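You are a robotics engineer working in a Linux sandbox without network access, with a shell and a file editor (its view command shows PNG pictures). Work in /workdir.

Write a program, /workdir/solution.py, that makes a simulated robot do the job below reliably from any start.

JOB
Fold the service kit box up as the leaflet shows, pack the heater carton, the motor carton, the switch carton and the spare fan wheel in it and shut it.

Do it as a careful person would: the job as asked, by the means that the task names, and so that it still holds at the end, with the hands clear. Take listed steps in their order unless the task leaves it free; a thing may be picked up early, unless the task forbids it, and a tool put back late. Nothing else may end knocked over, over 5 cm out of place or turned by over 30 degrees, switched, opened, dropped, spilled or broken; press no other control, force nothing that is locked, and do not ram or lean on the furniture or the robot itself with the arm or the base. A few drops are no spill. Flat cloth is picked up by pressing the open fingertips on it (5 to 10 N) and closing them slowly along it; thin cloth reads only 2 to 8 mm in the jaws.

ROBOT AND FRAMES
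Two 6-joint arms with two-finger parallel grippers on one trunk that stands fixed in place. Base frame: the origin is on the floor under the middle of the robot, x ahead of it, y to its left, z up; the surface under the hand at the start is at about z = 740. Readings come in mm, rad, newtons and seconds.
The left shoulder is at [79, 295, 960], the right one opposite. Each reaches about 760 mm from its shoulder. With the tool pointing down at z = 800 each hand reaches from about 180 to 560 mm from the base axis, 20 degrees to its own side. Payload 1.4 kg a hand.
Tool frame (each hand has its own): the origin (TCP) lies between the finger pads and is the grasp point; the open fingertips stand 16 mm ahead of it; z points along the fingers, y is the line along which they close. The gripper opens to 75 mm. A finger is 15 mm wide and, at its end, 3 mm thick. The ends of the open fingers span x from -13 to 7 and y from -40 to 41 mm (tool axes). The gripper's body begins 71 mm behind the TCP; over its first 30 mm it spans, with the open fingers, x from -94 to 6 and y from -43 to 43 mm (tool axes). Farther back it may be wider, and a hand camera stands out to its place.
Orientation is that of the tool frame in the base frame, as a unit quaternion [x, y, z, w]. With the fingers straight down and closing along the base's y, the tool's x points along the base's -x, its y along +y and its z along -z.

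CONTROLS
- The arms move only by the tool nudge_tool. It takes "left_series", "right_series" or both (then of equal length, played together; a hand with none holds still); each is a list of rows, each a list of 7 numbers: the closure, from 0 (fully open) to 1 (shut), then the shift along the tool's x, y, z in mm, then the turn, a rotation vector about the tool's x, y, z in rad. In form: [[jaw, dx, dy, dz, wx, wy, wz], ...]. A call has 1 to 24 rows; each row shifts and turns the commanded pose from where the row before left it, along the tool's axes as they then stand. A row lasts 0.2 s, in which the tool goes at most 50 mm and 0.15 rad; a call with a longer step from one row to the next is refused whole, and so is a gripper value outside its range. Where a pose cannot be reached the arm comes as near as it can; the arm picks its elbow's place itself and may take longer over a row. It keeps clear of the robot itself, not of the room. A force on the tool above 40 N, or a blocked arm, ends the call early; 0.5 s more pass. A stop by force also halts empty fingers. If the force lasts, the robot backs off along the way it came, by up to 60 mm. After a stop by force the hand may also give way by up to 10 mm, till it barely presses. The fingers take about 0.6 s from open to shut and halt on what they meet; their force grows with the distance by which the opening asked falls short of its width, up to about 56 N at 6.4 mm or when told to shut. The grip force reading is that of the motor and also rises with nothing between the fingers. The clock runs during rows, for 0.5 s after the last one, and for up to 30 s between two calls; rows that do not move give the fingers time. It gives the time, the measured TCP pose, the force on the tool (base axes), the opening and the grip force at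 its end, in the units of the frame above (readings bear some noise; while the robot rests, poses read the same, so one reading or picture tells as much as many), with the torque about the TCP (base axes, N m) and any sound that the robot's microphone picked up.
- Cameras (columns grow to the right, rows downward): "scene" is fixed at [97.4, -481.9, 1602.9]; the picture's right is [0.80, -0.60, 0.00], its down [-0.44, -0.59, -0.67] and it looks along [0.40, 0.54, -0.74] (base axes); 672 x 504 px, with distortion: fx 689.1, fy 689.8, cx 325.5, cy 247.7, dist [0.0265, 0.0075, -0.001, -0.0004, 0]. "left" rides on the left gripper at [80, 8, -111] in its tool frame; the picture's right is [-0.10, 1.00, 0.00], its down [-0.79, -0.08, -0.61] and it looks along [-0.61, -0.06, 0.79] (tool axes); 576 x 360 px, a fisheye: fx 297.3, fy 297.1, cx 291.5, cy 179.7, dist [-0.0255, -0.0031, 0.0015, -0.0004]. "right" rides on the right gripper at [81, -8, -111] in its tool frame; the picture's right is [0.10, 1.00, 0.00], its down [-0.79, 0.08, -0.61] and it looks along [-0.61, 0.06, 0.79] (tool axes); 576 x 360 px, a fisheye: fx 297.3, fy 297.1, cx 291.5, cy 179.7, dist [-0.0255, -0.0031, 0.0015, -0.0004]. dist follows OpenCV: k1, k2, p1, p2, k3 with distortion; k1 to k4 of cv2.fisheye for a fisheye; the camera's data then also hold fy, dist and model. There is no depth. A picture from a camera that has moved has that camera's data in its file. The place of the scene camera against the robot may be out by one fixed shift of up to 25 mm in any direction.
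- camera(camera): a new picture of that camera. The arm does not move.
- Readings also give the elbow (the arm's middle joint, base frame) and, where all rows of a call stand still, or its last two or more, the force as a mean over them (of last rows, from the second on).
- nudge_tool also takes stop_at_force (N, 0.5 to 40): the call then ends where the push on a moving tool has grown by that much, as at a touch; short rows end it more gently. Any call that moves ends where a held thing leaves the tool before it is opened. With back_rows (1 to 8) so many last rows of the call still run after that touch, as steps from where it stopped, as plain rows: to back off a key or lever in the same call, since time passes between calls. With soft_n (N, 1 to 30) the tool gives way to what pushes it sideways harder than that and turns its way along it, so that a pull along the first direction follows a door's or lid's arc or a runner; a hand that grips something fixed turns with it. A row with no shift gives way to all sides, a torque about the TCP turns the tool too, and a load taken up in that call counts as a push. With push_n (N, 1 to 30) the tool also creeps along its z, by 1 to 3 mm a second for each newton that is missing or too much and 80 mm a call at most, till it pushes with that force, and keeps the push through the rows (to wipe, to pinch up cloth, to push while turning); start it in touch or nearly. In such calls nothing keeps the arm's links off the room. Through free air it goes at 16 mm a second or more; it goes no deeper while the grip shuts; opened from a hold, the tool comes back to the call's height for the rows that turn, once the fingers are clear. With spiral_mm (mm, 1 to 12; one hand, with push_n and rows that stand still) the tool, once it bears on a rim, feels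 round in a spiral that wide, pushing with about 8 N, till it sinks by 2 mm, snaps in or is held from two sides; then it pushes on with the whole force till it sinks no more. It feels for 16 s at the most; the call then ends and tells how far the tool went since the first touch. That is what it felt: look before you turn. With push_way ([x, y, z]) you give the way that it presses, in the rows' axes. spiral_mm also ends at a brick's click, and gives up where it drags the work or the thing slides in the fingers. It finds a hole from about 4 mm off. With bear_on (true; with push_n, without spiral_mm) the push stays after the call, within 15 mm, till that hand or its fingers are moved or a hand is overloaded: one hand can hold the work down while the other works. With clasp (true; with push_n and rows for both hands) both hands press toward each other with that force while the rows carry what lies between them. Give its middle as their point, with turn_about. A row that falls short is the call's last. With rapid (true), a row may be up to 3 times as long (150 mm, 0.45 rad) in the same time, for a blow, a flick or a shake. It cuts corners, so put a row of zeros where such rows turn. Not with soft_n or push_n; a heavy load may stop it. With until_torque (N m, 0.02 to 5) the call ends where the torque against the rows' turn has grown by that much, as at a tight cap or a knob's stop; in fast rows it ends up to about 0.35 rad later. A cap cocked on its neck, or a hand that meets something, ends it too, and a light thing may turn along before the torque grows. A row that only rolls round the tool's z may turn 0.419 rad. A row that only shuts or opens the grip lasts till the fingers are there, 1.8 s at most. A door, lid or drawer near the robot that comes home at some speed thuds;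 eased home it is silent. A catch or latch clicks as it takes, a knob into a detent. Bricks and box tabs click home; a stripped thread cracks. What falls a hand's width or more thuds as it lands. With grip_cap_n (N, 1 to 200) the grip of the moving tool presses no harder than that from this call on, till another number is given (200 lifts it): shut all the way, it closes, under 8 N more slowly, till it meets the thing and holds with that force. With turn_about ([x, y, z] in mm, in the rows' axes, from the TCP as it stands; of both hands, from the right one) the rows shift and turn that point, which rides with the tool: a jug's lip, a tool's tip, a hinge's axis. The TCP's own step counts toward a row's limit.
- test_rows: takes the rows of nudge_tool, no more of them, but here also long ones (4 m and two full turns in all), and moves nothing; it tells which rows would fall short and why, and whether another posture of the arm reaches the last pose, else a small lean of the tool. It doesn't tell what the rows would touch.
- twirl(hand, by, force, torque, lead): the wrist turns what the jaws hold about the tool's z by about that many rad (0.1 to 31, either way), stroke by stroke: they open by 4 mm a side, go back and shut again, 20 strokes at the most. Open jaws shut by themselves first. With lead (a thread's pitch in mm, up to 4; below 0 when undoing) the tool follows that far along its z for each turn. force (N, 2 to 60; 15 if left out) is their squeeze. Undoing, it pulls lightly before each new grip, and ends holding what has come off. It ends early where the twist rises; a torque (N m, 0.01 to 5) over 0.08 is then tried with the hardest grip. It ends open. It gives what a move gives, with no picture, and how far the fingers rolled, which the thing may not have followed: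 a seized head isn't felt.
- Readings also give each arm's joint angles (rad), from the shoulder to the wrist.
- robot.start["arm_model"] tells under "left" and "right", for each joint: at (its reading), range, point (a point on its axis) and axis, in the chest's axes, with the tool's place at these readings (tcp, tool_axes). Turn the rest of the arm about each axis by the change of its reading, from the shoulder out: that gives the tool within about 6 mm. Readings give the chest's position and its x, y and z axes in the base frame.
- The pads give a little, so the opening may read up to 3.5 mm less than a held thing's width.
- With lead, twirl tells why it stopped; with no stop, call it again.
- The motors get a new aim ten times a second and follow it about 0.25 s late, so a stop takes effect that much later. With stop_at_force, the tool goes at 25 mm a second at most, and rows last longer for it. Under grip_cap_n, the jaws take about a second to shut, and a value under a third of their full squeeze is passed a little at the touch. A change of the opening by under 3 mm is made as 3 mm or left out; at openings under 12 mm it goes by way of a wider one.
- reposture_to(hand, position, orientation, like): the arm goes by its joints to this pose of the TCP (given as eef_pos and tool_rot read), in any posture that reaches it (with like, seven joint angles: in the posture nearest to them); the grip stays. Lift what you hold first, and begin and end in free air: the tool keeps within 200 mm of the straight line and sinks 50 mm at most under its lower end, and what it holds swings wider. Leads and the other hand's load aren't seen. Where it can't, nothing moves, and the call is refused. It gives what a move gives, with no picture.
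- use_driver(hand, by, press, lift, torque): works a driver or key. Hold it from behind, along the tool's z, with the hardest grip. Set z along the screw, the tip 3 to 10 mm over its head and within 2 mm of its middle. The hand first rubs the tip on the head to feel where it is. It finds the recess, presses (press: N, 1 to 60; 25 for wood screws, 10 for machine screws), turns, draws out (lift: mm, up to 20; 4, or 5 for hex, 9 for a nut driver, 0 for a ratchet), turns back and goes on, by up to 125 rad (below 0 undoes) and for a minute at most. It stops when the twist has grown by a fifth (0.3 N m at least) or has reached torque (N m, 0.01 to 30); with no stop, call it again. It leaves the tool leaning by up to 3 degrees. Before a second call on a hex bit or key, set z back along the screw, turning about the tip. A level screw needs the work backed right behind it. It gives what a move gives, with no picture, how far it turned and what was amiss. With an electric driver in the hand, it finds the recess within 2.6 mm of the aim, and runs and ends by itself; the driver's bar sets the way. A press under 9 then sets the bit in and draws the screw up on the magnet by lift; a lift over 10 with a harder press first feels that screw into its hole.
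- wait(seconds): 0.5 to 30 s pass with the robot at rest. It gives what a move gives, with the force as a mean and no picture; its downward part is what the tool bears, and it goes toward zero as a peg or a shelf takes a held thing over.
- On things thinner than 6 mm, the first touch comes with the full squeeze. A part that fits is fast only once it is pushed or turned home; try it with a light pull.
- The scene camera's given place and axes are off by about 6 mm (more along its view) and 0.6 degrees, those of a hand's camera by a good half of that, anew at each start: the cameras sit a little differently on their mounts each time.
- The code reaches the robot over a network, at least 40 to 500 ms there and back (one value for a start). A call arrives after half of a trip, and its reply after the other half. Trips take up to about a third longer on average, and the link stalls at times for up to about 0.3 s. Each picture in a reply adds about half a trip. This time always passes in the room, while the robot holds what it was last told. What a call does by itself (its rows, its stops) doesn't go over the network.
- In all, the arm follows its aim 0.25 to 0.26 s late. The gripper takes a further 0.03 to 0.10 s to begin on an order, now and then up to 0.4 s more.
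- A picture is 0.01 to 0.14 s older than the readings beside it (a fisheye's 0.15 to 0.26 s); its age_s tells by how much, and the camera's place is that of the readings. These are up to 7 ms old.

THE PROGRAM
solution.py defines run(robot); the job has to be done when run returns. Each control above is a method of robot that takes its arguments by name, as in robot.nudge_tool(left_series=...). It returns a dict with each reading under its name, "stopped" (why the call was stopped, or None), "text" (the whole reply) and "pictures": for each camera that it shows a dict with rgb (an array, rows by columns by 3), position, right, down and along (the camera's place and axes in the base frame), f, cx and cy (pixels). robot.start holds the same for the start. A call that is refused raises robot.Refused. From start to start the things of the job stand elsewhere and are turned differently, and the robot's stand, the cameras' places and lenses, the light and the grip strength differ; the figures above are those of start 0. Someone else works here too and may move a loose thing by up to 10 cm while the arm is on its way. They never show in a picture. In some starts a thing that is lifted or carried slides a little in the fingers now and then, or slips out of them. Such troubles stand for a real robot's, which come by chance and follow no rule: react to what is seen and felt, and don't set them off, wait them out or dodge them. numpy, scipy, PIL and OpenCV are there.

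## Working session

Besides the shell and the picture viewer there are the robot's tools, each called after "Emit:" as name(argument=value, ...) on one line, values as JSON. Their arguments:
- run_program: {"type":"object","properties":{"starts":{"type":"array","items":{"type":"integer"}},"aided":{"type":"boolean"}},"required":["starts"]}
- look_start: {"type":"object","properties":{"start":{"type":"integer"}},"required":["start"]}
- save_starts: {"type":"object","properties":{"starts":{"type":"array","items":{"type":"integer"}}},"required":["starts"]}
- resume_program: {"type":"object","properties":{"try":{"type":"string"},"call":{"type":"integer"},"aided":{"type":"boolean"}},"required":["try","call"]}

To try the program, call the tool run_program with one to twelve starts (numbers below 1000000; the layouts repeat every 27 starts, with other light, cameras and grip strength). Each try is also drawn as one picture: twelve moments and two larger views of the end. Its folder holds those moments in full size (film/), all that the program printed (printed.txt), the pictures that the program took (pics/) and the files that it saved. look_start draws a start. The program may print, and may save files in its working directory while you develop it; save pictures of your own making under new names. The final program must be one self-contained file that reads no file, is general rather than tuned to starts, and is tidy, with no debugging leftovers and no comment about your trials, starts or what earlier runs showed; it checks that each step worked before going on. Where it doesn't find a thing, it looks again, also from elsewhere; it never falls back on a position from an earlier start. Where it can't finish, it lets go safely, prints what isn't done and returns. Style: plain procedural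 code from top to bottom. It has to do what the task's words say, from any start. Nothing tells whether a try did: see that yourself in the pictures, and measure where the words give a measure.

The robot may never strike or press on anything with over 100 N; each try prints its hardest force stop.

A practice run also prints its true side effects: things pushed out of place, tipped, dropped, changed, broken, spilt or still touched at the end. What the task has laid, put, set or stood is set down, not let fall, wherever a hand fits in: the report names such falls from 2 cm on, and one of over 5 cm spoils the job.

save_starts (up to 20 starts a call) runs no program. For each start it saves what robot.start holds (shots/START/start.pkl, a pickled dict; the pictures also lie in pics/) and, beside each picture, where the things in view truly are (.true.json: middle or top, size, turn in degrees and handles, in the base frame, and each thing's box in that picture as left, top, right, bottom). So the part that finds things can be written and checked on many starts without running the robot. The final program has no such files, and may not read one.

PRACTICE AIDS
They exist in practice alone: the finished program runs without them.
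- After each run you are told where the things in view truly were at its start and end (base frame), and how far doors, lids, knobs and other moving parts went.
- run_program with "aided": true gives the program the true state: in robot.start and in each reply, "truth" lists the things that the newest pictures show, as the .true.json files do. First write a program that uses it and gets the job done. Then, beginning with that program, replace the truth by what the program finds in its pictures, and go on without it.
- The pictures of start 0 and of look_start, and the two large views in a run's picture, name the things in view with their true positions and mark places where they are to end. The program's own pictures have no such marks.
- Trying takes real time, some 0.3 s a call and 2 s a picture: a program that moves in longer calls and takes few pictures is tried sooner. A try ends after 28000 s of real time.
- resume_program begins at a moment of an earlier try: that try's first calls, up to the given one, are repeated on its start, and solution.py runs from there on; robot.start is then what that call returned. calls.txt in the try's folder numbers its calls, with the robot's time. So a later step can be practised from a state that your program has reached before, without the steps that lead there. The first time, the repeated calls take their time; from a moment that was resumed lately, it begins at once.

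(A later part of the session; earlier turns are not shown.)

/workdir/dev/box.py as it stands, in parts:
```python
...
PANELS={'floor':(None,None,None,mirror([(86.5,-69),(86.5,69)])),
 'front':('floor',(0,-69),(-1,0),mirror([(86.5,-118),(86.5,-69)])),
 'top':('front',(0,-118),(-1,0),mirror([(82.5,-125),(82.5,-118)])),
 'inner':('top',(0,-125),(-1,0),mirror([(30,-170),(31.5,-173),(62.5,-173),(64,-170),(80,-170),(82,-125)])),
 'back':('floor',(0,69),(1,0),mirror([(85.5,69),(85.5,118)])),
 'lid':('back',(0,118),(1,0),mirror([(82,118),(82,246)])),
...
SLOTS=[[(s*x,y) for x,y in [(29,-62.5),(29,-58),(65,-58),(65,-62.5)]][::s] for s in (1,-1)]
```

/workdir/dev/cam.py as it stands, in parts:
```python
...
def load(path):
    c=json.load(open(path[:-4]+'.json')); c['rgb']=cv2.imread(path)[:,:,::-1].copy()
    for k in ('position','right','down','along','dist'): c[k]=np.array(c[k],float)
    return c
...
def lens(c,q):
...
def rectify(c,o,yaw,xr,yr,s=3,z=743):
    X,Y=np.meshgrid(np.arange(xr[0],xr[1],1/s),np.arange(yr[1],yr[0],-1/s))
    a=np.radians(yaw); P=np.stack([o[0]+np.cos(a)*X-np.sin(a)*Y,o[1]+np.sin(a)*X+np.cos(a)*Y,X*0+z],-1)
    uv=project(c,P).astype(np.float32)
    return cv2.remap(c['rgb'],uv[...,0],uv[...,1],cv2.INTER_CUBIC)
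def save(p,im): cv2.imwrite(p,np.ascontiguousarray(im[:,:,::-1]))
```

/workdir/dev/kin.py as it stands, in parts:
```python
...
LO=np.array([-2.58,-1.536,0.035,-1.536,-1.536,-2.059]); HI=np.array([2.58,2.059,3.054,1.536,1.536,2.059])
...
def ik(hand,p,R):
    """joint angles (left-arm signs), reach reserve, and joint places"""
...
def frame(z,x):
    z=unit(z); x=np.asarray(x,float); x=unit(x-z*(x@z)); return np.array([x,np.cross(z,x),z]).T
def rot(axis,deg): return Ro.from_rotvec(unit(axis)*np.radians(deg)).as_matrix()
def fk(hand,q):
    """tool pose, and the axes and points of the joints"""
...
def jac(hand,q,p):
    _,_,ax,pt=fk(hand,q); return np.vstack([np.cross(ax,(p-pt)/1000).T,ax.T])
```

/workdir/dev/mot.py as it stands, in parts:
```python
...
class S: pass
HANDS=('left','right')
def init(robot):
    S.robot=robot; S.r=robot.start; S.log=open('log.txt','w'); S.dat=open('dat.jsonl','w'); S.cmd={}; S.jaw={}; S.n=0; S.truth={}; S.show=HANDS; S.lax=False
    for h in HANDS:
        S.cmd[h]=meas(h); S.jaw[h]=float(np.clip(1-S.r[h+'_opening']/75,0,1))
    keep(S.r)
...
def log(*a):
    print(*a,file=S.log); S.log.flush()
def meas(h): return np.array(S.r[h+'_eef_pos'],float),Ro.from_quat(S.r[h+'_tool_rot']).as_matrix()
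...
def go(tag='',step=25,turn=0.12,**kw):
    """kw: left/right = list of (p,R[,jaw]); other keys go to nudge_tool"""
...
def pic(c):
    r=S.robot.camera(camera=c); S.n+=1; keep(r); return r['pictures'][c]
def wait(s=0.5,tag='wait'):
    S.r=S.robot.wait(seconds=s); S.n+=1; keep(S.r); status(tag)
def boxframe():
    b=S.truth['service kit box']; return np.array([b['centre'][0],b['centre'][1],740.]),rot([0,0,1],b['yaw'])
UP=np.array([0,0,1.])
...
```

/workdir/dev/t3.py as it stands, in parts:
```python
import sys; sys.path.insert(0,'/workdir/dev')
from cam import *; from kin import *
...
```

```bash
cd /workdir; cat > dev/vis0.py <<'E'
from scipy.ndimage import map_coordinates, gaussian_filter
MOUNT={'left':(np.array([[-0.0974,0.9952,0.0003],[-0.787,-0.0769,-0.6121],[-0.6092,-0.0598,0.7907]]).T,np.array([80.3,7.9,-110.6])),
 'right':(np.array([[0.0975,0.9952,0.0004],[-0.7867,0.0773,-0.6125],[-0.6096,0.0595,0.7905]]).T,np.array([80.5,-7.8,-111.6]))}
def finger_model():
    Z=np.array([15.,14,12,10,8,6,4,2,0,-3,-6,-10,-14,-18,-22,-26,-30,-35,-40,-45])
    T=np.array([2.4,2.6,3.0,3.3,3.7,4.0,4.4,4.7,5.1,5.6,6.2,6.9,8.4,10.1,11.8,13.4,15.1,17.2,19.3,21.3])
    T=(37.5+T)*(1+2.8/(148+(Z-16)*.79))-37.5
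    ZF=np.array([10.,6,2,-2,-6,-10,-15,-20,-25,-30,-35,-40]); XF=np.array([-13.6,-16.9,-20.2,-22.7,-25.2,-27.7,-30.7,-34.0,-37.0,-40.1,-44.6,-48.1])+2.5
    P=[];Tn=[];N=[]
    for sg in (1,-1):
        for i,z in enumerate(Z): P.append([5,sg*(37.5+T[i]),z]); Tn.append([0,sg*np.gradient(T,Z)[i],1]); N.append([0,sg,0])
        for i,z in enumerate(ZF): P.append([XF[i],sg*37.5,z]); Tn.append([np.gradient(XF,ZF)[i],0,1]); N.append([-1,0,0])
        for k in (1.4,1.7,2.): P.append([5,sg*(37.5+k),16]); Tn.append([0,1,0]); N.append([0,0,1])
    return np.array(P),np.array(Tn),np.array(N)
def calibrate(h,c):
    R0,p0=MOUNT[h]; R0=Ro.from_matrix(R0).as_matrix()
    P,Tn,N=finger_model(); im=c['rgb'].astype(np.float32); g=gaussian_filter(np.log(im.max(2)+10),0.6); lin=gaussian_filter(im.max(2),.5)
    f=lambda x,X:lens(c,(X-p0-x[3:])@(Ro.from_rotvec(x[:3]).as_matrix()@R0))
    def normals(x):
        u=f(x,P); t=f(x,P+Tn*.1)-u; n=np.c_[t[:,1],-t[:,0]]; n/=np.linalg.norm(n,axis=1)[:,None]; n*=np.sign(((f(x,P+N*.1)-u)*n).sum(1))[:,None]; return u,n
    best=-1e9; n=normals(np.zeros(6))[1]
    for a in np.arange(-12,12.1,1.5):
      for b in np.arange(-12,12.1,1.5):
        for d in (-6,0,6):
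            y=np.r_[0,0,0,R0@[a,b,d]]; u=lens(c,(P-p0-y[3:])@R0); S=lambda q:map_coordinates(g,q.T[::-1],order=1)
            sc=np.clip(S(u+2.5*n)-S(u-2*n),-.5,.5).sum()
            if sc>best: best,x=sc,y
    for rg in (6,3,2):
        u,n=normals(x); s=np.arange(-rg,rg+.01,.1); smp=lambda d:map_coordinates(lin,[(u[:,1,None]+n[:,1,None]*(s+d)),(u[:,0,None]+n[:,0,None]*(s+d))],order=1)
        sc=smp(.75)-smp(-.75); k=sc.argmax(1); good=(sc.max(1)>12)&(k>0)&(k<len(s)-1); tg=u+n*s[k][:,None]
        for it in range(4):
            r=((f(x,P)-tg)*n).sum(1); J=np.array([(((f(x+e,P)-tg)*n).sum(1)-r)/e.sum() for e in np.diag([1e-4]*3+[1e-2]*3)]).T
            w=good/(1+(r/(rg/4))**2)/.4**2; L=np.diag([1/.005**2]*3+[1/3.**2]*3)
            x=x-np.linalg.solve(J.T@(J*w[:,None])+L,J.T@(w*r)+L@x)
    return Ro.from_rotvec(x[:3]).as_matrix()@R0,p0+x[3:],(good&(abs(r)<1)).mean()
def outline(step=4,skip=()):
    P=[];N=[]
    polys=[np.array(v[3],np.float32) for v in PANELS.values()]
    for name,poly in list(zip(PANELS,polys))+[('slot',np.array(s,np.float32)) for s in SLOTS]:
        if name in skip: continue
        for a,b in zip(poly,np.roll(poly,-1,0)):
            L=np.linalg.norm(b-a)
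            if L<8: continue
            n=np.array([b[1]-a[1],a[0]-b[0]])/L
            for t in (np.arange(int(L/step))+0.5)/int(L/step):
                p=a+(b-a)*t
                if name!='slot' and any(cv2.pointPolygonTest(q,tuple(map(float,p+n*d)),False)>=0 for q in polys for d in (1,4)): continue
                P.append([*p,3]);N.append([*n,0])
    return np.array(P,float),np.array(N,float)
def flatfit(c,Rc,pc,PN,ranges=(25,12,6,3,3)):
    P0,N=PN
    im=c['rgb'].astype(np.float32); g=gaussian_filter(im[...,0],0.6); ok=gaussian_filter(im[...,0]-im[...,2]*1.15,1)
    for rg in ranges:
        P=P0.copy(); P[((pc-P)*N).sum(1)>0,2]=1.5
        f=lambda R,p,X:lens(c,(X-p)@R)
        u=f(Rc,pc,P); t=f(Rc,pc,P+np.cross(N,[0,0,1]))-u; n=np.c_[t[:,1],-t[:,0]]; n/=np.linalg.norm(n,axis=1)[:,None]; n*=np.sign(((f(Rc,pc,P+N)-u)*n).sum(1))[:,None]
        s=np.arange(-rg,rg+.01,.25); smp=lambda I,d:map_coordinates(I,[(u[:,1,None]+n[:,1,None]*(s+d)),(u[:,0,None]+n[:,0,None]*(s+d))],order=1,cval=0)
        sc=(smp(g,-.75)-smp(g,.75))*(smp(ok,-2.5)>20)*(smp(g,2.5)>0)
        k=sc.argmax(1); d=s[k]; good=(sc.max(1)>20)&(k>0)&(k<len(s)-1)&(smp(im[...,1]-im[...,0],4)[np.arange(len(k)),k]>10)
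        tg=u+n*d[:,None]
        for it in range(5):
            r=((f(Rc,pc,P)-tg)*n).sum(1); J=[]
            for j in range(6):
                e=np.zeros(6); e[j]=1e-3 if j<3 else 1e-1
                J.append((((f(Ro.from_rotvec(e[:3]).as_matrix()@Rc,pc+e[3:],P)-tg)*n).sum(1)-r)/e[j])
            J=np.array(J).T; w=good/(1+(r/(rg/4))**2)
            x=-np.linalg.solve(J.T@(J*w[:,None])+np.diag([100]*3+[.01]*3),J.T@(w*r)); Rc=Ro.from_rotvec(x[:3]).as_matrix()@Rc; pc=pc+x[3:]
    return Rc,pc,good,r
KP=np.array([80,80,80,10,10,10.])
def loaded(h,p,R,at,F,M=(0,0,0)):
    q=ik(h,p,R)[0]; return fk(h,q+jac(h,q,at).T@np.r_[F,M]/KP)[:2]
def see(h,tag='',skip=()):
    """true tool pose (world, box as told by the truth) and its offset from the reading"""
    c=pic(h); o,B=boxframe(); Rm,pm=S.mount[h]; p,R=meas(h); dR,dp=S.off.get(h,(np.eye(3),np.zeros(3)))
    Rt,pt=dR@R,p+dp
    Rc,pc,good,r=flatfit(c,B.T@Rt@Rm,B.T@(pt+Rt@pm-o),outline(skip=skip))
    Rb=Rc@Rm.T; pb=pc-Rb@pm; S.off[h]=(B@Rb@R.T,o+B@pb-p); w=S.r[h+'_opening']/2
    log('   see',tag,good.sum(),round(np.median(abs(r[good])),2),'tips',*[np.round(pb+Rb@[0,s*w,16],1).tolist() for s in (1,-1)],'z',np.round(np.degrees(Rb[:2,2]),1),'off',np.round(np.degrees(Ro.from_matrix(S.off[h][0]).as_rotvec()),1),np.round(S.off[h][1],1))
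    return pb,Rb
def aim(h,pb,Rb):
    """reading that belongs to a true pose in the box frame"""
    o,B=S.box; dR,dp=S.off.get(h,(np.eye(3),np.zeros(3))); return o+B@pb-dp,dR.T@B@Rb
def setup(robot):
    init(robot); S.mount={}; S.off={}
    for h in HANDS:
        c=robot.start['pictures'].get(h) or pic(h)
        R,p,q=calibrate(h,c); S.mount[h]=(R,p); log(h,np.round(p-MOUNT[h][1],1),q)
E
cat > dev/mk.sh <<'E'
#!/bin/bash
cd /workdir; cat dev/kin.py dev/cam.py dev/box.py dev/mot.py dev/vis0.py $@ > solution.py; python3 -c "import ast;ast.parse(open('solution.py').read())"
E
cat > dev/e1.py <<'E'
def run(robot):
    setup(robot); h='right'; S.show=(h,); S.box=boxframe(); o,B=S.box
    out=np.array([0,1.,0]); ax=np.cross(out,UP)
    R0=frame(-UP,[1,0,0]); sg=np.sign(R0[:,1]@out)
    def pose(tipA,tilt,w,P=0):
        Rb=rot(ax,tilt)@R0; p,R=aim(h,tipA-Rb@[0,-sg*(w/2+1),16],Rb)
        return (*loaded(h,p,R,p+R@[0,-sg*w/2,16],-P*UP),1-w/75)
    A=lambda y,z:np.array([-30.,y,z])
    go('over',**{h:pose(A(222,120),0,75)}); see(h)
    go('over',**{h:pose(A(222,25),-5,70)},step=12); see(h)
    go('over',**{h:pose(A(222,14),-5,70)},step=5); see(h)
    go('down',**{h:pose(A(222,6),-5,70,4)},step=4); see(h)
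    go('down',**{h:pose(A(222,3),-4,70,12)},step=4); see(h)
    go('down',**{h:pose(A(222,3),-3,70,20)},step=4); see(h)
    go('close',**{h:pose(A(224,3),-3,60,20)},step=2,grip_cap_n=25); see(h)
    for t,w in ((-1,57),(1,54),(4,51),(8,50),(13,49),(19,48),(26,47),(33,46)):
        go(f't{t}',**{h:pose(A(284-w,3),t,w,20)},step=3,turn=.03); log('      grip',S.r[h+'_finger_force'])
        if t in(1,8,19,33): see(h,skip=('flap',))
    go('open',**{h:pose(A(230,3),33,75,10)},step=3); wait(2); pic(h)
    go('up',**{h:pose(A(230,60),20,75)},step=10); wait(5); pic(h)
E
dev/mk.sh dev/e1.py
```

```text
(no output)
```

Emit:
run_program(starts=[5], aided=true)

```text
start 5: the program ran to its end; ended at 41 s after 32 calls; force stops 0; side effects: none; picture: runs/014_start5/film.png
truly, at the start (base frame, mm): service kit box middle [423.0, 6.0, 741.0], turned 172.0 degrees; heater carton middle [442.0, 275.0, 753.0], turned 2.0 degrees; service kit box inside top [422.0, 4.0, 743.0], turned 172.0 degrees; motor carton middle [692.0, 149.0, 753.0], turned -20.0 degrees; switch carton middle [465.0, -357.0, 751.0], turned -180.0 degrees; spare fan wheel middle [513.0, -282.0, 748.0], turned -163.0 degrees; service kit box right side middle [312.0, 20.0, 741.0], turned to 0.0 degrees (shut 90.0, open 0.0); service kit box right front ear middle [325.0, 114.0, 741.0], turned to -0.0 degrees (shut 90.0, open 0.0); service kit box right lid wing middle [299.0, -165.0, 741.0], turned to 0.0 degrees (shut 90.0, open 0.0); service kit box right back ear middle [300.0, -72.0, 741.0], turned to 0.0 degrees (shut 90.0, open 0.0); service kit box lid middle [399.0, -175.0, 741.0], turned to -0.0 degrees (shut 90.0, open 0.0); service kit box back wall middle [410.0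, -87.0, 741.0], turned to -0.0 degrees (shut 90.0, open 0.0); service kit box front wall middle [435.0, 99.0, 741.0], turned to -0.0 degrees (shut 90.0, open 0.0); service kit box wall top middle [439.0, 126.0, 741.0], turned to -0.0 degrees (shut 90.0, open 0.0); service kit box lid flap middle [388.0, -258.0, 741.0], turned to 0.0 degrees (shut 90.0, open 0.0); service kit box inner wall middle [442.0, 153.0, 741.0], turned to -0.0 degrees (shut 90.0, open 0.0)
truly, at the end (base frame, mm): service kit box middle [423.0, 6.0, 742.0], turned 172.0 degrees; heater carton middle [442.0, 275.0, 753.0], turned 2.0 degrees; service kit box inside top [422.0, 5.0, 743.0], turned 172.0 degrees; motor carton middle [692.0, 149.0, 753.0], turned -20.0 degrees; switch carton middle [465.0, -357.0, 751.0], turned -180.0 degrees; spare fan wheel middle [513.0, -282.0, 748.0], turned -163.0 degrees; service kit box lid flap middle [388.0, -257.0, 746.0], turned to 13.4 degrees (shut 90.0, open 0.0); service kit box lid middle [399.0, -174.0, 741.0], turned to 0.0 degrees (shut 90.0, open 0.0); service kit box left lid wing middle [498.0, -190.0, 742.0], turned to 0.1 degrees (shut 90.0, open 0.0); service kit box right lid wing middle [299.0, -164.0, 742.0], turned to 0.1 degrees (shut 90.0, open 0.0); service kit box back wall middle [410.0, -87.0, 742.0], turned to -0.0 degrees (shut 90.0, open 0.0); service kit box left back ear middle [520.0, -101.0, 742.0], turned to -0.0 degrees (shut 90.0, open 0.0); service kit box right back ear middle [300.0, -71.0, 742.0], turned to -0.0 degrees (shut 90.0, open 0.0); service kit box right side middle [312.0, 21.0, 742.0], turned to 0.0 degrees (shut 90.0, open 0.0); service kit box right front ear middle [325.0, 115.0, 742.0], turned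 to 0.0 degrees (shut 90.0, open 0.0); service kit box left side middle [533.0, -8.0, 742.0], turned to 0.0 degrees (shut 90.0, open 0.0)
truly, parts that move: service kit box right side turns from 90 (shut) to 0 (open) degrees: 0 at the start, 0 to 0 on the way, 0 at the end; service kit box right front ear turns from 90 (shut) to 0 (open) degrees: -0 at the start, -0 to -0 on the way, 0 at the end; service kit box right lid wing turns from 90 (shut) to 0 (open) degrees: 0 at the start, 0 to 0.1 on the way, 0.1 at the end; service kit box right back ear turns from 90 (shut) to 0 (open) degrees: 0 at the start, 0 to 0 on the way, -0 at the end; service kit box lid turns from 90 (shut) to 0 (open) degrees: -0 at the start, -0 to -0 on the way, 0 at the end; service kit box back wall turns from 90 (shut) to 0 (open) degrees: -0 at the start, -0.1 to -0 on the way, -0 at the end; service kit box front wall turns from 90 (shut) to 0 (open) degrees: -0 at the start, -0 to -0 on the way, -0 at the end; service kit box wall top turns from 90 (shut) to 0 (open) degrees: -0 at the start, -0 to -0 on the way, -0 at the end
```

```bash
cd /workdir; cat runs/014*/log.txt | cut -c1-220
```

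```text
left [0.4 0.6 5.5] 0.9571428571428572
right [ 3.3 -1.6 -0.1] 0.9571428571428572
#1 over r:[414,-256,878] e[-2,0,2] F[-4,0,-1] o75 | 423 6 741 y172 t0 
   see  161 0.24 tips [-25.4, 219.7, 120.6] [-22.9, 294.5, 118.3] z [-1.5 -1.7] off [ 1.7 -1.9 -1.9] [-3.5  3.4 -2.2]
#3 over r:[421,-258,782] e[1,1,3] F[0,0,1] o69 | 423 6 741 y172 t0 
   see  84 0.23 tips [-33.6, 223.2, 29.3] [-33.5, 292.2, 23.7] z [ 0.7 -4.7] off [ 1.8 -0.7 -1.9] [-0.6  2.4 -0.1]
#5 over r:[417,-257,767] e[0,0,0] F[3,0,0] o69 | 423 6 741 y172 t0 
   see  72 0.23 tips [-29.9, 223.7, 14.1] [-29.8, 292.7, 8.3] z [-0.4 -4.8] off [ 1.7 -0.9 -2. ] [-1.1  1.8  0.2]
#7 down r:[416,-258,758] e[1,2,7] F[-1,0,3] o69 | 423 6 741 y172 t0 
   see  69 0.23 tips [-28.8, 225.0, 5.1] [-28.7, 293.6, -0.3] z [-0.1 -4.5] off [ 1.9 -1.  -2.2] [-0.8  2.4  0.4]
#9 down r:[416,-259,756] e[7,9,24] F[0,2,13] o69 | 423 6 741 y172 t0 
   see  67 0.2 tips [-28.6, 224.9, 2.5] [-28.8, 293.6, -0.5] z [ 0.  -2.5] off [ 2.1 -1.1 -2.2] [-0.5  3.8  0.8]
#11 down r:[416,-258,756] e[13,16,38] F[-2,0,21] o69 | 423 6 742 y172 t0 
   see  68 0.2 tips [-28.3, 224.9, 2.3] [-28.5, 293.7, -0.1] z [-0. -2.] off [ 2.  -1.1 -2.3] [-0.5  3.   1.3]
#13 close r:[416,-257,756] e[13,13,39] F[-2,0,20] o60 | 423 3 742 y172 t0 
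   see  60 0.06 tips [-28.5, 225.3, 2.2] [-28.6, 285.7, -0.3] z [ 0.2 -2.4] off [ 2.2 -1.2 -2.2] [-0.2  2.3  1.1]
#15 t-1 r:[416,-257,756] e[12,11,38] F[-2,-2,19] o59 | 423 3 742 y172 t0 lf=2
      grip 13.0
#16 t1 r:[416,-257,758] e[11,9,38] F[-2,-2,21] o57 | 423 3 742 y172 t0 lf=4
      grip 17.1
   see  40 0.21 tips [-27.5, 228.4, 3.0] [-26.9, 284.9, 3.9] z [-0.3  1. ] off [ 1.5 -1.5 -2.8] [-1.7  2.2  2. ]
#18 t4 r:[416,-257,759] e[8,6,40] F[-3,-2,20] o54 | 423 3 742 y172 t0 lf=8
      grip 17.6
#19 t8 r:[417,-256,762] e[7,2,42] F[1,-3,21] o52 | 423 4 742 y172 t0 lf=12
      grip 12.1
   see  41 0.22 tips [-28.4, 233.5, 1.8] [-28.3, 285.3, 7.5] z [0.5 6.3] off [ 2.1 -1.6 -2.4] [-1.8  1.3 -0.9]
#21 t13 r:[418,-255,764] e[4,-4,42] F[-2,-2,21] o50 | 423 4 742 y172 t0 lf=19
      grip 9.9
#22 t19 r:[418,-251,767] e[0,-9,47] F[-3,-1,20] o50 | 423 4 742 y172 t0 lf=27
      grip 6.2
   see  44 0.22 tips [-28.6, 235.0, 1.7] [-28.5, 282.3, 17.3] z [-0.2 17.9] off [ 2.1 -2.2 -2.4] [-2.5  0.2 -2.6]
#24 t26 r:[420,-248,770] e[-4,-17,53] F[-2,-3,20] o48 | 423 4 742 y172 t0 lf=35
      grip 4.0
#25 t33 r:[421,-244,772] e[-8,-21,61] F[-3,-2,20] o46 | 423 4 742 y172 t0 lf=13
      grip 0.0
   see  42 0.22 tips [-27.7, 236.6, 3.0] [-27.7, 275.4, 27.7] z [ 0.5 30.7] off [ 2.  -2.  -2.4] [-4.7 -1.2 -3.6]
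#27 open r:[420,-254,783] e[-5,-16,32] F[-1,-1,9] o74 | 423 4 742 y172 t0 lf=13
#28 wait r:[420,-254,783] e[-5,-16,32] F[0,-1,9] o74 | 423 4 742 y172 t0 lf=13
#30 up r:[422,-253,829] e[1,2,-3] F[2,1,0] o75 | 423 6 742 y172 t0 lf=13
#31 wait r:[422,-253,829] e[1,2,-3] F[2,0,0] o75 | 423 6 742 y172 t0 lf=13
```

```bash
cd /workdir
cp dev/e1.py dev/e_scoop1.py
cat > dev/t5.py <<'E'
import sys; sys.path.insert(0,'/workdir/dev')
from cam import *
T=[]
for s in range(27):
    c=load(f'shots/{s}/pics/000_scene.png')
    im=rectify(c,(0,0),-90,(-700,700),(100,900),s=0.28,z=740); im=(255*(im/255.)**0.8).astype(np.uint8).copy()
    for x in (200,400,600,800): cv2.line(im,(0,int((900-x)*.28)),(400,int((900-x)*.28)),(255,255,0),1)
    for y in (-300,0,300): cv2.line(im,(int((700-y)*.28),0),(int((700-y)*.28),300),(255,255,0),1)
    cv2.putText(im,str(s),(4,18),0,.6,(255,0,0),2); T.append(im)
T.append(T[0]*0)
save('v/a.png',np.vstack([np.hstack(T[i:i+4]) for i in range(0,28,4)]))
E
python3 dev/t5.py
```

```text
(no output)
```

View /workdir/v/a.png

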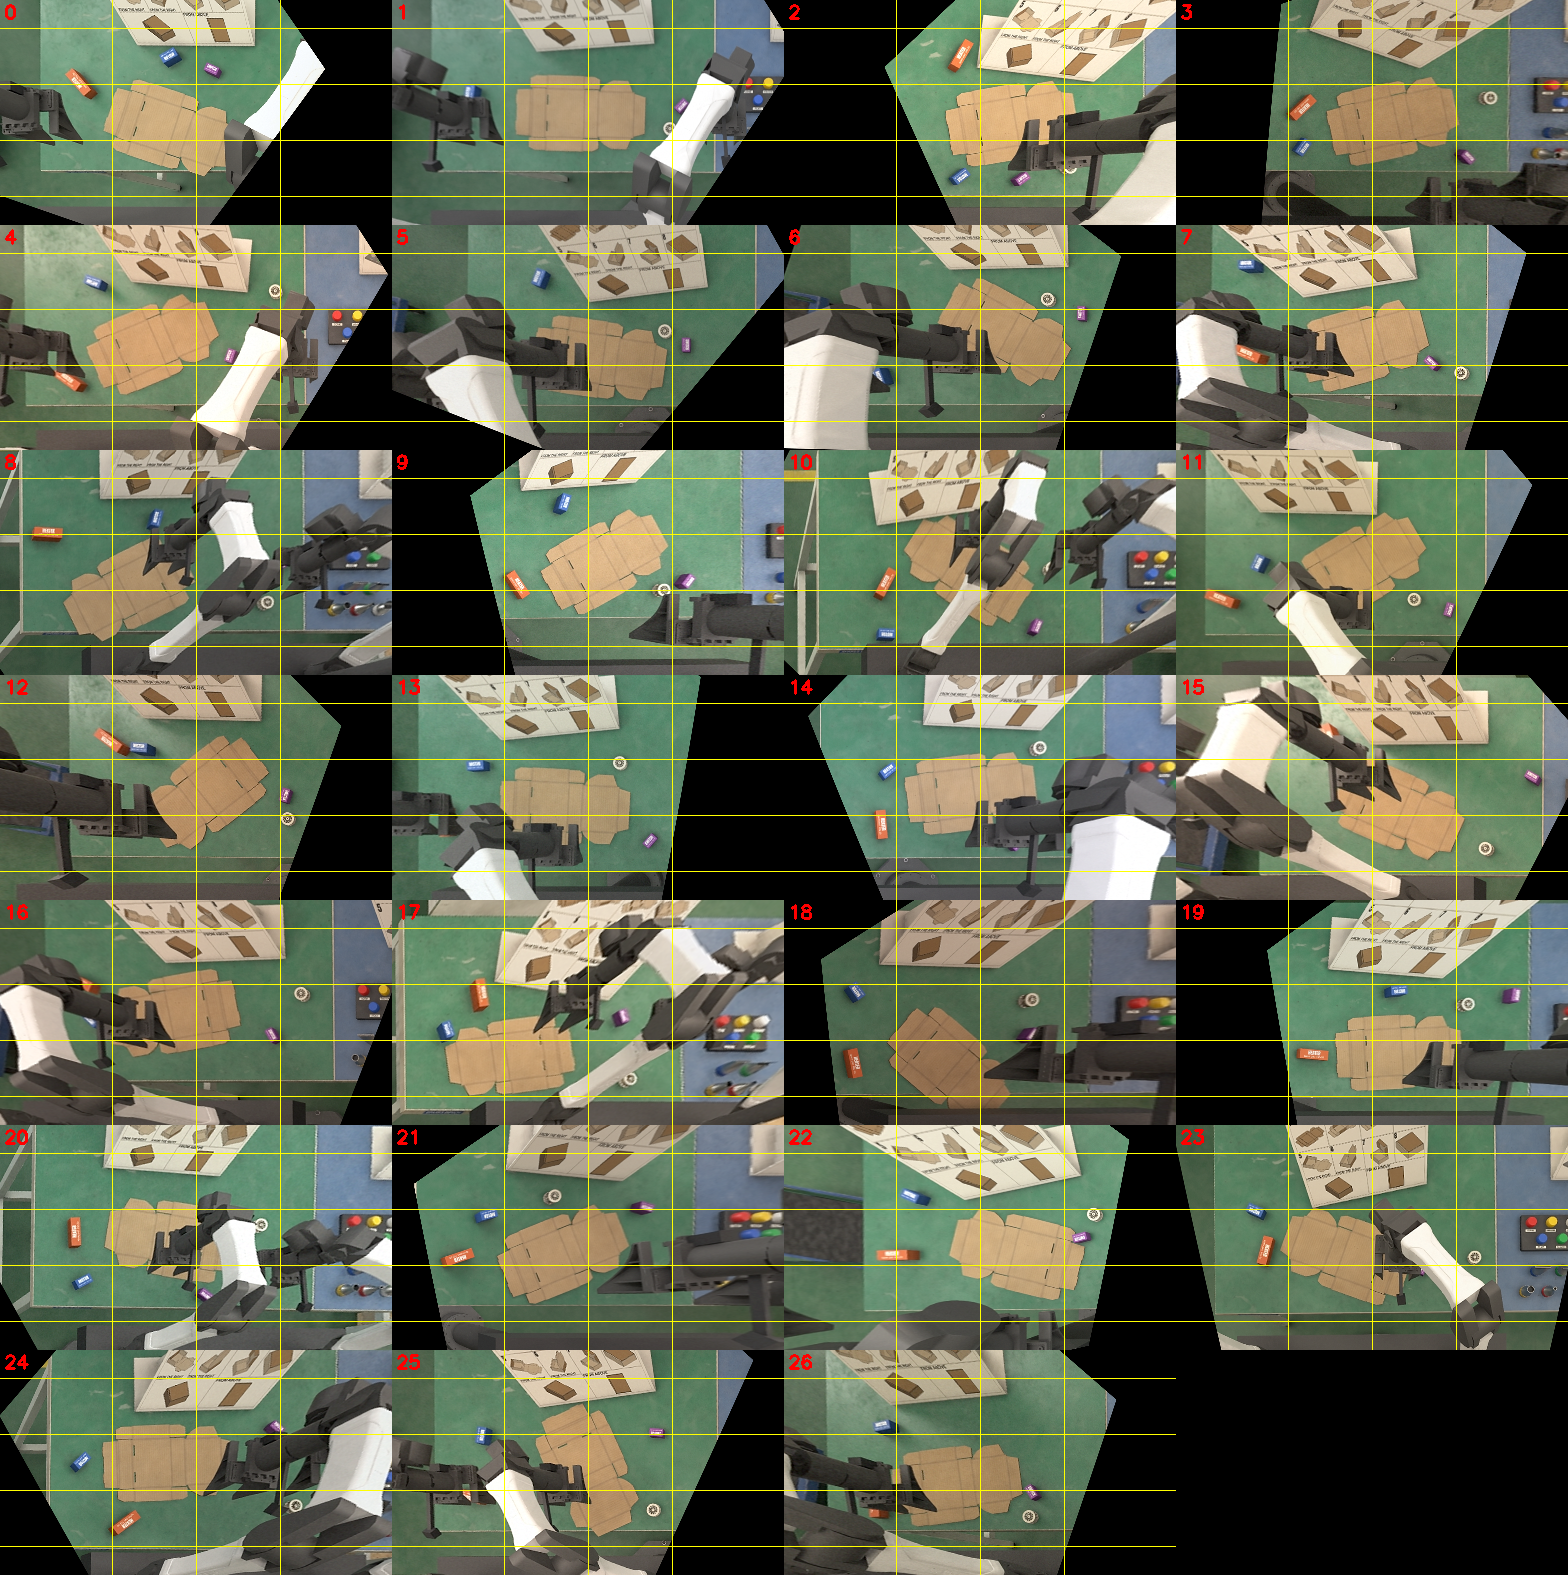

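```bash
cd /workdir
cat > dev/plan.py <<'E'
import sys; sys.path.insert(0,'/workdir/dev')
from kin import *; from box import *
UP=np.array([0,0,1.])
def poses(ang):
    T={'floor':(np.eye(3),np.zeros(3))}
    for n,(par,pt,ax,_) in PANELS.items():
        if par:
            R=rot([*ax,0],ang.get(n,0)); c=np.array([*pt,1.5]); T[n]=(T[par][0]@R,T[par][1]+T[par][0]@(c-R@c))
    return T
def handpts(w):
    P=[]
    for s in (1,-1):
        for z,t,x0 in [(16,3,-7),(8,4.5,-13),(0,6,-18),(-10,7.5,-25),(-20,12,-31),(-30,16,-38),(-40,20,-46),(-50,24,-56),(-64,24,-70)]:
            for x in np.linspace(x0,5,max(2,int((5-x0)/10)+1)):
                P+= [(x,s*w/2,z),(x,s*(w/2+t*(1 if x>-10 else .7)),z)]
    for x in np.linspace(-94,6,8):
        for y in np.linspace(-52,52,7): P+=[(x,y,-71),(x,y,-101)]
    for z in (-120,-145,-170,-195):
        for a in np.arange(0,6.28,.5): P.append((-44+36*np.cos(a),36*np.sin(a),z))
    for x in (10,30,50): P.append((x,0,-125))
    for d in np.array([[i,j,k] for i in(-1,0,1) for j in(-1,0,1) for k in(-1,0,1)]): P.append(np.array([88,0,-121])+d*[20,26,20])
    return np.array(P,float)
def polydist(q,poly):
    poly=np.array(poly,float); a=poly; b=np.roll(poly,-1,0); d=b-a
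    t=np.clip(((q[:,None]-a)*d).sum(2)/(d*d).sum(1),0,1); e=np.linalg.norm(q[:,None]-a-t[...,None]*d,axis=2).min(1)
    cr=((a[:,1]>q[:,None,1])!=(b[:,1]>q[:,None,1]))&(q[:,None,0]<a[:,0]+(q[:,None,1]-a[:,1])*d[:,0]/np.where(d[:,1]==0,1,d[:,1]))
    return np.where(cr.sum(1)%2==1,0,e)
def clear(p,R,w,ang,skip=(),tipfree=0):
    H=handpts(w); H=H[H[:,2]<=16-tipfree]; P=p+H@R.T; out={'table':P[:,2].min()}
    for n,(Rn,tn) in poses(ang).items():
        if n in skip: continue
        q=(P-tn)@Rn; out[n]=np.hypot(polydist(q[:,:2],PANELS[n][3]),q[:,2]-1.5).min()-1.5
    k=min(out,key=out.get); return out[k],k
def world(cx,cy,yaw): return np.array([cx,cy,740.]),rot(UP,yaw)
def marg(h,W,seq):
    o,B=W; m=9;why=''
    for p,R in seq:
        q,res,J=ik(h,o+B@p,B@R); v=np.r_[np.minimum(q-LO,HI-q),res/100,(min(j[0] for j in J[2:])-170)/200]
        if v.min()<m: m=v.min(); why='123456rb'[v.argmin()]
    return m,why
if __name__=='__main__':
    for cx,cy,yaw in [(400,0,180),(420,0,180),(420,50,180),(420,100,180),(440,50,180),(420,50,160),(420,50,200)]:
        W=world(cx,cy,yaw); print(cx,cy,yaw)
        for s,name in ((1,'near'),(-1,'far')):
            out=np.array([s,0,0.]); ax=np.cross(out,UP)
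            for h in ('left','right'):
                row=[]
                for l in (0,10,20,30,40):
                    best=(-9,'')
                    for f in (1,-1):
                        y=1 if h=='left' else -1
                        R0=rot([1,0,0],y*l)@frame(-UP,[0,f,0]); seq=[]
                        for th,w,a in ((-4,72,64),(15,70,64),(36,64,64),(0,4,85),(28,4,85)):
                            R=rot(ax,th)@R0; seq.append((np.array([s*a,0,3])+rot(ax,th)@out*w/2-R[:,2]*16,R))
                        m,why=marg(h,W,seq); best=max(best,(m,why+'+-'[f<0]))
                    row.append(f'{best[0]:5.2f}{best[1]}')
                print('  ',name,h[0],*row)
E
python3 dev/plan.py
```

```text
400 0 180
   near l -0.154-  0.134-  0.364-  0.48b-  0.45b-
   near r -0.154+  0.134+  0.364+  0.48b+  0.45b+
   far l -0.106+ -0.026+  0.12r-  0.35r-  0.56r-
   far r -0.106- -0.026-  0.12r+  0.35r+  0.56r+
420 0 180
   near l -0.316+  0.014-  0.264-  0.494-  0.55b-
   near r -0.316-  0.014+  0.264+  0.494+  0.55b+
   far l -0.076+  0.016+  0.056+  0.17r-  0.37r-
   far r -0.076-  0.016-  0.056-  0.17r+  0.37r+
420 50 180
   near l -0.054-  0.144-  0.314-  0.474-  0.55b-
   near r -0.406- -0.204+  0.15r+  0.47r+  0.55b+
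   far l  0.026+  0.106+  0.16r-  0.35r-  0.51r-
   far r -0.32r- -0.08r- -0.046- -0.036-  0.19r+
420 100 180
   near l  0.084-  0.204-  0.324-  0.444-  0.554-
   near r -0.476- -0.436- -0.15r+  0.20r+  0.56b+
   far l  0.126+  0.206+  0.34r-  0.48r-  0.60r-
   far r -0.60r- -0.34r- -0.136- -0.126- -0.04r+
440 50 180
   near l -0.176+  0.034-  0.224-  0.394-  0.564-
   near r -0.366- -0.31r+ -0.114+  0.30r+  0.635+
   far l -0.04r+  0.126+  0.176+  0.206+  0.31r-
   far r -0.49r- -0.26r- -0.05r- -0.016-  0.00r+
420 50 160
   near l  0.004+  0.084+  0.144+  0.194+  0.234+
   near r -0.36r+  0.04r+  0.46r+  0.53b+  0.44b+
   far l -0.11r+ -0.06r+ -0.03r+ -0.04r+ -0.02r-
   far r -0.536- -0.28r+  0.09r+  0.44r+  0.78r+
420 50 200
   near l  0.104-  0.394-  0.60b-  0.51b-  0.42b-
   near r -0.41r+ -0.174-  0.004-  0.144-  0.274-
   far l -0.12r-  0.20r-  0.51r-  0.82r-  0.81b-
   far r -0.63r- -0.51r- -0.42r- -0.36r- -0.32r-
```

```bash
cd /workdir; cat > dev/p2.py <<'E'
from plan import *
def gripR(name,beta,f):
    _,pt,ax,poly=PANELS[name]; ax=np.array([*ax,0.]); out=np.cross(UP,ax)
    z=-out*np.cos(np.radians(beta))+ax*np.sin(np.radians(beta))
    return np.array([np.cross(f*UP,z),f*UP,z]).T
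def twist(name,pt,beta,f,angs,base):
    seq=[]
    for a in angs:
        Rn,tn=poses({**base,name:a})[name]; seq.append((tn+Rn@[*pt,1.5],Rn@gripR(name,beta,f)))
    return seq
def scan(name,pt,angs,base,W,betas,w=40):
    out=[]
    for h in ('left','right'):
        res=[]
        for b in betas:
            for f in (1,-1):
                seq=twist(name,pt,b,f,angs,base); m,why=marg(h,W,seq)
                if m>-.3:
                    cl=min(clear(p,R,3,{**base,name:a},skip=(name,)) for (p,R),a in zip(seq,angs))
                    if cl[0]>2: res.append((round(m,2),why,b,f,round(cl[0]),cl[1]))
        out.append(h[0]+' '+' | '.join(' '.join(map(str,r)) for r in sorted(res)[::-1][:2]))
    print('  ',name,'   '.join(out))
if __name__=='__main__':
  for cx,cy,yaw in [(400,40,180),(400,40,195),(400,0,180),(400,0,195),(390,40,210)]:
    W=world(cx,cy,yaw); print(cx,cy,yaw)
    base={'sideR':90,'sideL':90}
    for e,sy in (('fear',-1),('bear',1)):
        for n,s in (('R',1),('L',-1)):
            scan(e+n,(s*122,sy*100),(15,45,80,112),base,W,range(-120,121,10))
    base.update(fearR=90,fearL=90,bearR=90,bearL=90,front=90,top=90,inner=90,back=66)
    for n,s in (('R',1),('L',-1)): scan('wing'+n,(s*108,205),(25,55,90,122),base,W,range(-100,101,10))
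    base.update(wingR=100,wingL=100)
    for x in (-45,0,45): scan('flap',(x,272),(25,55,90,122),base,W,range(-100,101,10))
E
cd dev; python3 p2.py
```

```text
400 40 180
   fearR l 0.44 6 80 -1 17 floor | 0.34 6 90 -1 18 floor   r 0.59 b 120 -1 11 sideR | 0.56 r 110 -1 15 sideR
   fearL l 1.03 b -60 -1 14 sideL | 0.94 4 -70 -1 10 sideL   r 
   bearR l 0.75 b -100 1 17 back | 0.67 b -110 1 15 sideR   r 0.2 6 -80 1 17 back | 0.12 6 -90 1 18 back
   bearL l -0.13 r 90 1 5 sideL | -0.17 r 80 1 7 sideL   r 0.88 b 50 1 3 sideR | 0.86 r 60 1 14 sideL
   wingR l 0.13 b 40 1 4 lid | 0.01 b 30 1 3 lid   r 0.09 b 70 -1 9 flap | 0.0 b 60 -1 8 lid
   wingL l    r 
   flap l -0.07 4 -30 1 4 lid | -0.18 4 -20 -1 3 lid   r 
   flap l -0.15 4 -20 1 4 lid | -0.15 4 -70 1 5 wingR   r -0.22 4 -70 1 5 wingR
   flap l -0.23 4 -10 1 4 lid | -0.27 r 0 1 5 lid   r 
400 40 195
   fearR l 0.12 6 70 -1 17 floor | 0.12 4 60 -1 12 sideL   r 0.59 b 110 -1 15 sideR | 0.52 b 120 -1 11 sideR
   fearL l 0.92 4 -70 -1 10 sideL | 0.89 6 -60 -1 14 sideL   r 
   bearR l 0.56 6 -110 1 15 sideR | 0.55 r -100 1 17 back   r 0.48 6 -90 1 18 back | 0.39 6 -100 1 17 back
   bearL l -0.1 6 90 1 5 sideL | -0.2 r 80 1 7 sideL   r 0.77 r 50 1 3 sideR | 0.59 r 60 1 14 sideL
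   wingR l 0.3 r 40 1 4 lid | 0.22 b 30 1 3 lid   r -0.02 6 60 -1 8 lid | -0.11 6 70 -1 9 flap
   wingL l    r 
   flap l -0.13 4 -20 -1 3 lid | -0.26 r -10 -1 4 lid   r 
   flap l -0.05 4 -70 1 5 wingR | -0.13 4 -60 1 8 lid   r -0.15 4 -70 1 5 wingR | -0.18 4 -60 1 8 lid
   flap l -0.25 4 -20 1 4 lid | -0.27 4 -30 1 2 wingR   r 
400 0 180
   fearR l 0.31 6 80 -1 17 floor | 0.23 6 90 -1 18 floor   r 0.68 b 110 -1 15 sideR | 0.58 b 120 -1 11 sideR
   fearL l 1.05 b -60 -1 14 sideL | 0.88 4 -70 -1 10 sideL   r 
   bearR l 0.68 b -110 1 15 sideR | 0.58 b -120 1 11 sideR   r 0.31 6 -80 1 17 back | 0.23 6 -90 1 18 back
   bearL l    r 1.05 b 60 1 14 sideL | 0.88 4 70 1 10 sideL
   wingR l 0.09 4 40 1 4 lid | 0.02 b 30 1 3 lid   r 0.08 b 70 -1 9 flap | -0.01 b 60 -1 8 lid
   wingL l    r 
   flap l -0.12 6 -20 -1 3 lid   r 
   flap l -0.04 4 -70 1 5 wingR | -0.09 4 -60 1 8 lid   r -0.28 4 -70 1 5 wingR
   flap l -0.18 4 -20 1 4 lid | -0.21 4 -30 1 2 wingR   r 
400 0 195
   fearR l 0.01 4 60 -1 12 sideL | -0.02 6 70 -1 17 floor   r 0.62 b 100 -1 17 floor | 0.59 b 110 -1 15 sideR
   fearL l 0.83 4 -70 -1 10 sideL | 0.8 6 -60 -1 14 sideL   r 
   bearR l 0.5 6 -110 1 15 sideR | 0.43 6 -120 1 11 sideR   r 0.58 6 -90 1 18 back | 0.49 6 -100 1 17 back
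   bearL l    r 0.88 r 50 1 3 sideR | 0.73 r 60 1 14 sideL
   wingR l 0.22 b 30 1 3 lid | 0.1 b 20 1 3 lid   r -0.05 6 50 -1 6 lid | -0.14 6 60 -1 8 lid
   wingL l    r 
   flap l    r 
   flap l 0.05 4 -70 1 5 wingR | -0.02 4 -60 1 8 lid   r -0.25 4 -70 1 5 wingR | -0.26 4 -60 1 8 lid
   flap l    r 
390 40 210
   fearR l -0.08 6 90 1 5 sideR | -0.16 6 80 1 7 sideR   r 0.49 b 110 -1 15 sideR | 0.48 b 100 -1 17 floor
   fearL l 0.77 4 -90 -1 5 sideL | 0.7 6 -80 -1 7 sideL   r 
   bearR l 0.35 r -100 1 17 back | 0.28 6 -110 1 15 sideR   r 0.71 6 -100 1 17 back | 0.65 4 -90 1 18 back
   bearL l    r 0.29 r 50 1 3 sideR | 0.21 r 60 1 14 sideL
   wingR l 0.32 b 20 1 3 lid | 0.19 b 10 1 4 lid   r -0.18 4 40 1 4 lid
   wingL l    r 
   flap l -0.27 r -20 -1 3 lid   r -0.27 4 -30 1 4 lid
   flap l -0.05 r -70 1 5 wingR | -0.1 r -60 1 8 lid   r -0.16 4 -50 1 6 lid | -0.16 4 -60 1 8 lid
   flap l    r 
```

```bash
cd /workdir/dev; cat > p3.py <<'E'
from p2 import *
for cx,cy,yaw,back,lid in [(380,0,-90,66,0),(380,0,-90,40,0),(380,0,-90,66,20),(340,0,-90,66,0),(380,0,-120,66,0),(380,0,-120,40,0),(380,60,-135,66,0),(380,60,-135,40,0)]:
    W=world(cx,cy,yaw); print(cx,cy,yaw,back,lid)
    base={'sideR':90,'sideL':90}
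    base.update(fearR=90,fearL=90,bearR=90,bearL=90,front=90,top=90,inner=90,back=back,lid=lid)
    for n,s in (('R',1),('L',-1)): scan('wing'+n,(s*104,205),(30,60,90,122),base,W,range(-100,101,10))
    base.update(wingR=100,wingL=100)
    for x in (-45,45): scan('flap',(x,268),(30,60,90,122),base,W,range(-100,101,10))
E
python3 p3.py
```

```text
380 0 -90 66 0
   wingR l    r 
   wingL l    r 
   flap l    r 
   flap l    r 
380 0 -90 40 0
   wingR l    r 
   wingL l    r 
   flap l    r 
   flap l    r 
380 0 -90 66 20
   wingR l    r 
   wingL l    r 
   flap l    r 
   flap l    r 
340 0 -90 66 0
   wingR l    r 
   wingL l    r 
   flap l    r 
   flap l    r 
380 0 -120 66 0
   wingR l    r 
   wingL l    r 
   flap l    r 
   flap l    r 
380 0 -120 40 0
   wingR l    r 
   wingL l    r 
   flap l    r 
   flap l    r 
380 60 -135 66 0
   wingR l    r 
   wingL l    r 
   flap l    r 
   flap l    r 
380 60 -135 40 0
   wingR l    r 
   wingL l    r 
   flap l    r 
   flap l    r 
```

```bash
cd /workdir/dev; sed -i 's/s\*104,205/s*111,205/; s/(x,268)/(x,275)/' p3.py; sed -i 's/if m>-.3:/if m>-.5:/; s/if cl\[0\]>2/if cl[0]>1/' p2.py; python3 p3.py
```

```text
380 0 -90 66 0
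   wingR l    r 0.61 4 20 1 6 lid | 0.51 5 10 1 6 lid
   wingL l 0.61 4 -20 -1 6 lid | 0.51 5 -10 -1 6 lid   r 
   flap l -0.19 4 10 -1 7 lid | -0.23 4 20 -1 7 lid   r -0.07 4 -40 1 2 wingR | -0.1 r -30 1 7 lid
   flap l -0.07 4 40 -1 2 wingL | -0.1 r 30 -1 7 lid   r -0.19 4 -10 1 7 lid | -0.23 4 -20 1 7 lid
380 0 -90 40 0
   wingR l    r 0.45 5 -20 1 7 lid | 0.43 r -10 1 7 lid
   wingL l 0.45 5 20 -1 7 lid | 0.43 r 10 -1 7 lid   r 
   flap l    r 
   flap l    r 
380 0 -90 66 20
   wingR l    r 0.75 b 40 1 6 lid | 0.68 4 50 1 4 flap
   wingL l 0.75 b -40 -1 6 lid | 0.68 4 -50 -1 4 flap   r 
   flap l    r 
   flap l    r 
340 0 -90 66 0
   wingR l    r 0.61 4 20 1 6 lid | 0.5 5 10 1 6 lid
   wingL l 0.61 4 -20 -1 6 lid | 0.5 5 -10 -1 6 lid   r 
   flap l -0.23 4 -10 -1 6 lid | -0.25 4 0 -1 7 lid   r -0.1 4 -20 1 7 lid | -0.14 4 -30 1 7 lid
   flap l -0.1 4 20 -1 7 lid | -0.14 4 30 -1 7 lid   r -0.23 4 10 1 6 lid | -0.25 4 0 1 7 lid
380 0 -120 66 0
   wingR l    r 0.06 4 50 1 4 flap | 0.04 4 40 1 6 lid
   wingL l 0.36 5 -10 -1 6 lid | 0.24 5 0 -1 7 lid   r 
   flap l -0.42 r 20 1 2 wingL | -0.44 r 30 -1 4 wingL   r -0.02 4 -20 1 7 lid | -0.03 4 -30 1 7 lid
   flap l -0.38 r 20 1 6 lid | -0.39 r 40 -1 2 wingL   r -0.31 4 -20 1 7 lid | -0.33 4 -30 1 4 wingR
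380 0 -120 40 0
   wingR l -0.09 r -30 1 3 sideR   r -0.05 4 -10 1 7 lid | -0.08 4 -20 1 7 lid
   wingL l 0.4 5 30 -1 3 sideL | 0.31 5 20 -1 7 lid   r 
   flap l    r -0.13 r -40 1 2 wingR | -0.38 6 -20 -1 6 lid
   flap l    r 0.04 r -30 1 4 wingR | -0.25 6 -20 -1 2 wingR
380 60 -135 66 0
   wingR l 0.33 b 10 1 6 lid | 0.18 5 0 1 7 lid   r -0.09 4 50 1 4 flap | -0.24 4 40 1 6 lid
   wingL l -0.46 r 0 -1 7 lid | -0.49 r -10 -1 6 lid   r 
   flap l -0.17 4 -20 -1 6 lid | -0.21 4 -40 1 2 wingR   r 0.06 4 -40 1 2 wingR | 0.04 4 -30 1 7 lid
   flap l -0.2 r -20 -1 2 wingR | -0.22 r 10 1 6 lid   r -0.32 4 -30 1 4 wingR
380 60 -135 40 0
   wingR l 0.29 b -30 1 3 sideR | 0.23 5 -20 1 7 lid   r -0.42 4 50 1 4 flap | -0.43 4 40 1 6 lid
   wingL l 0.11 5 30 -1 3 sideL | -0.26 r 20 -1 7 lid   r 
   flap l    r 0.44 r -40 1 2 wingR | 0.02 r -30 1 7 lid
   flap l    r 0.55 5 -30 1 4 wingR | 0.34 r -20 1 7 lid
```

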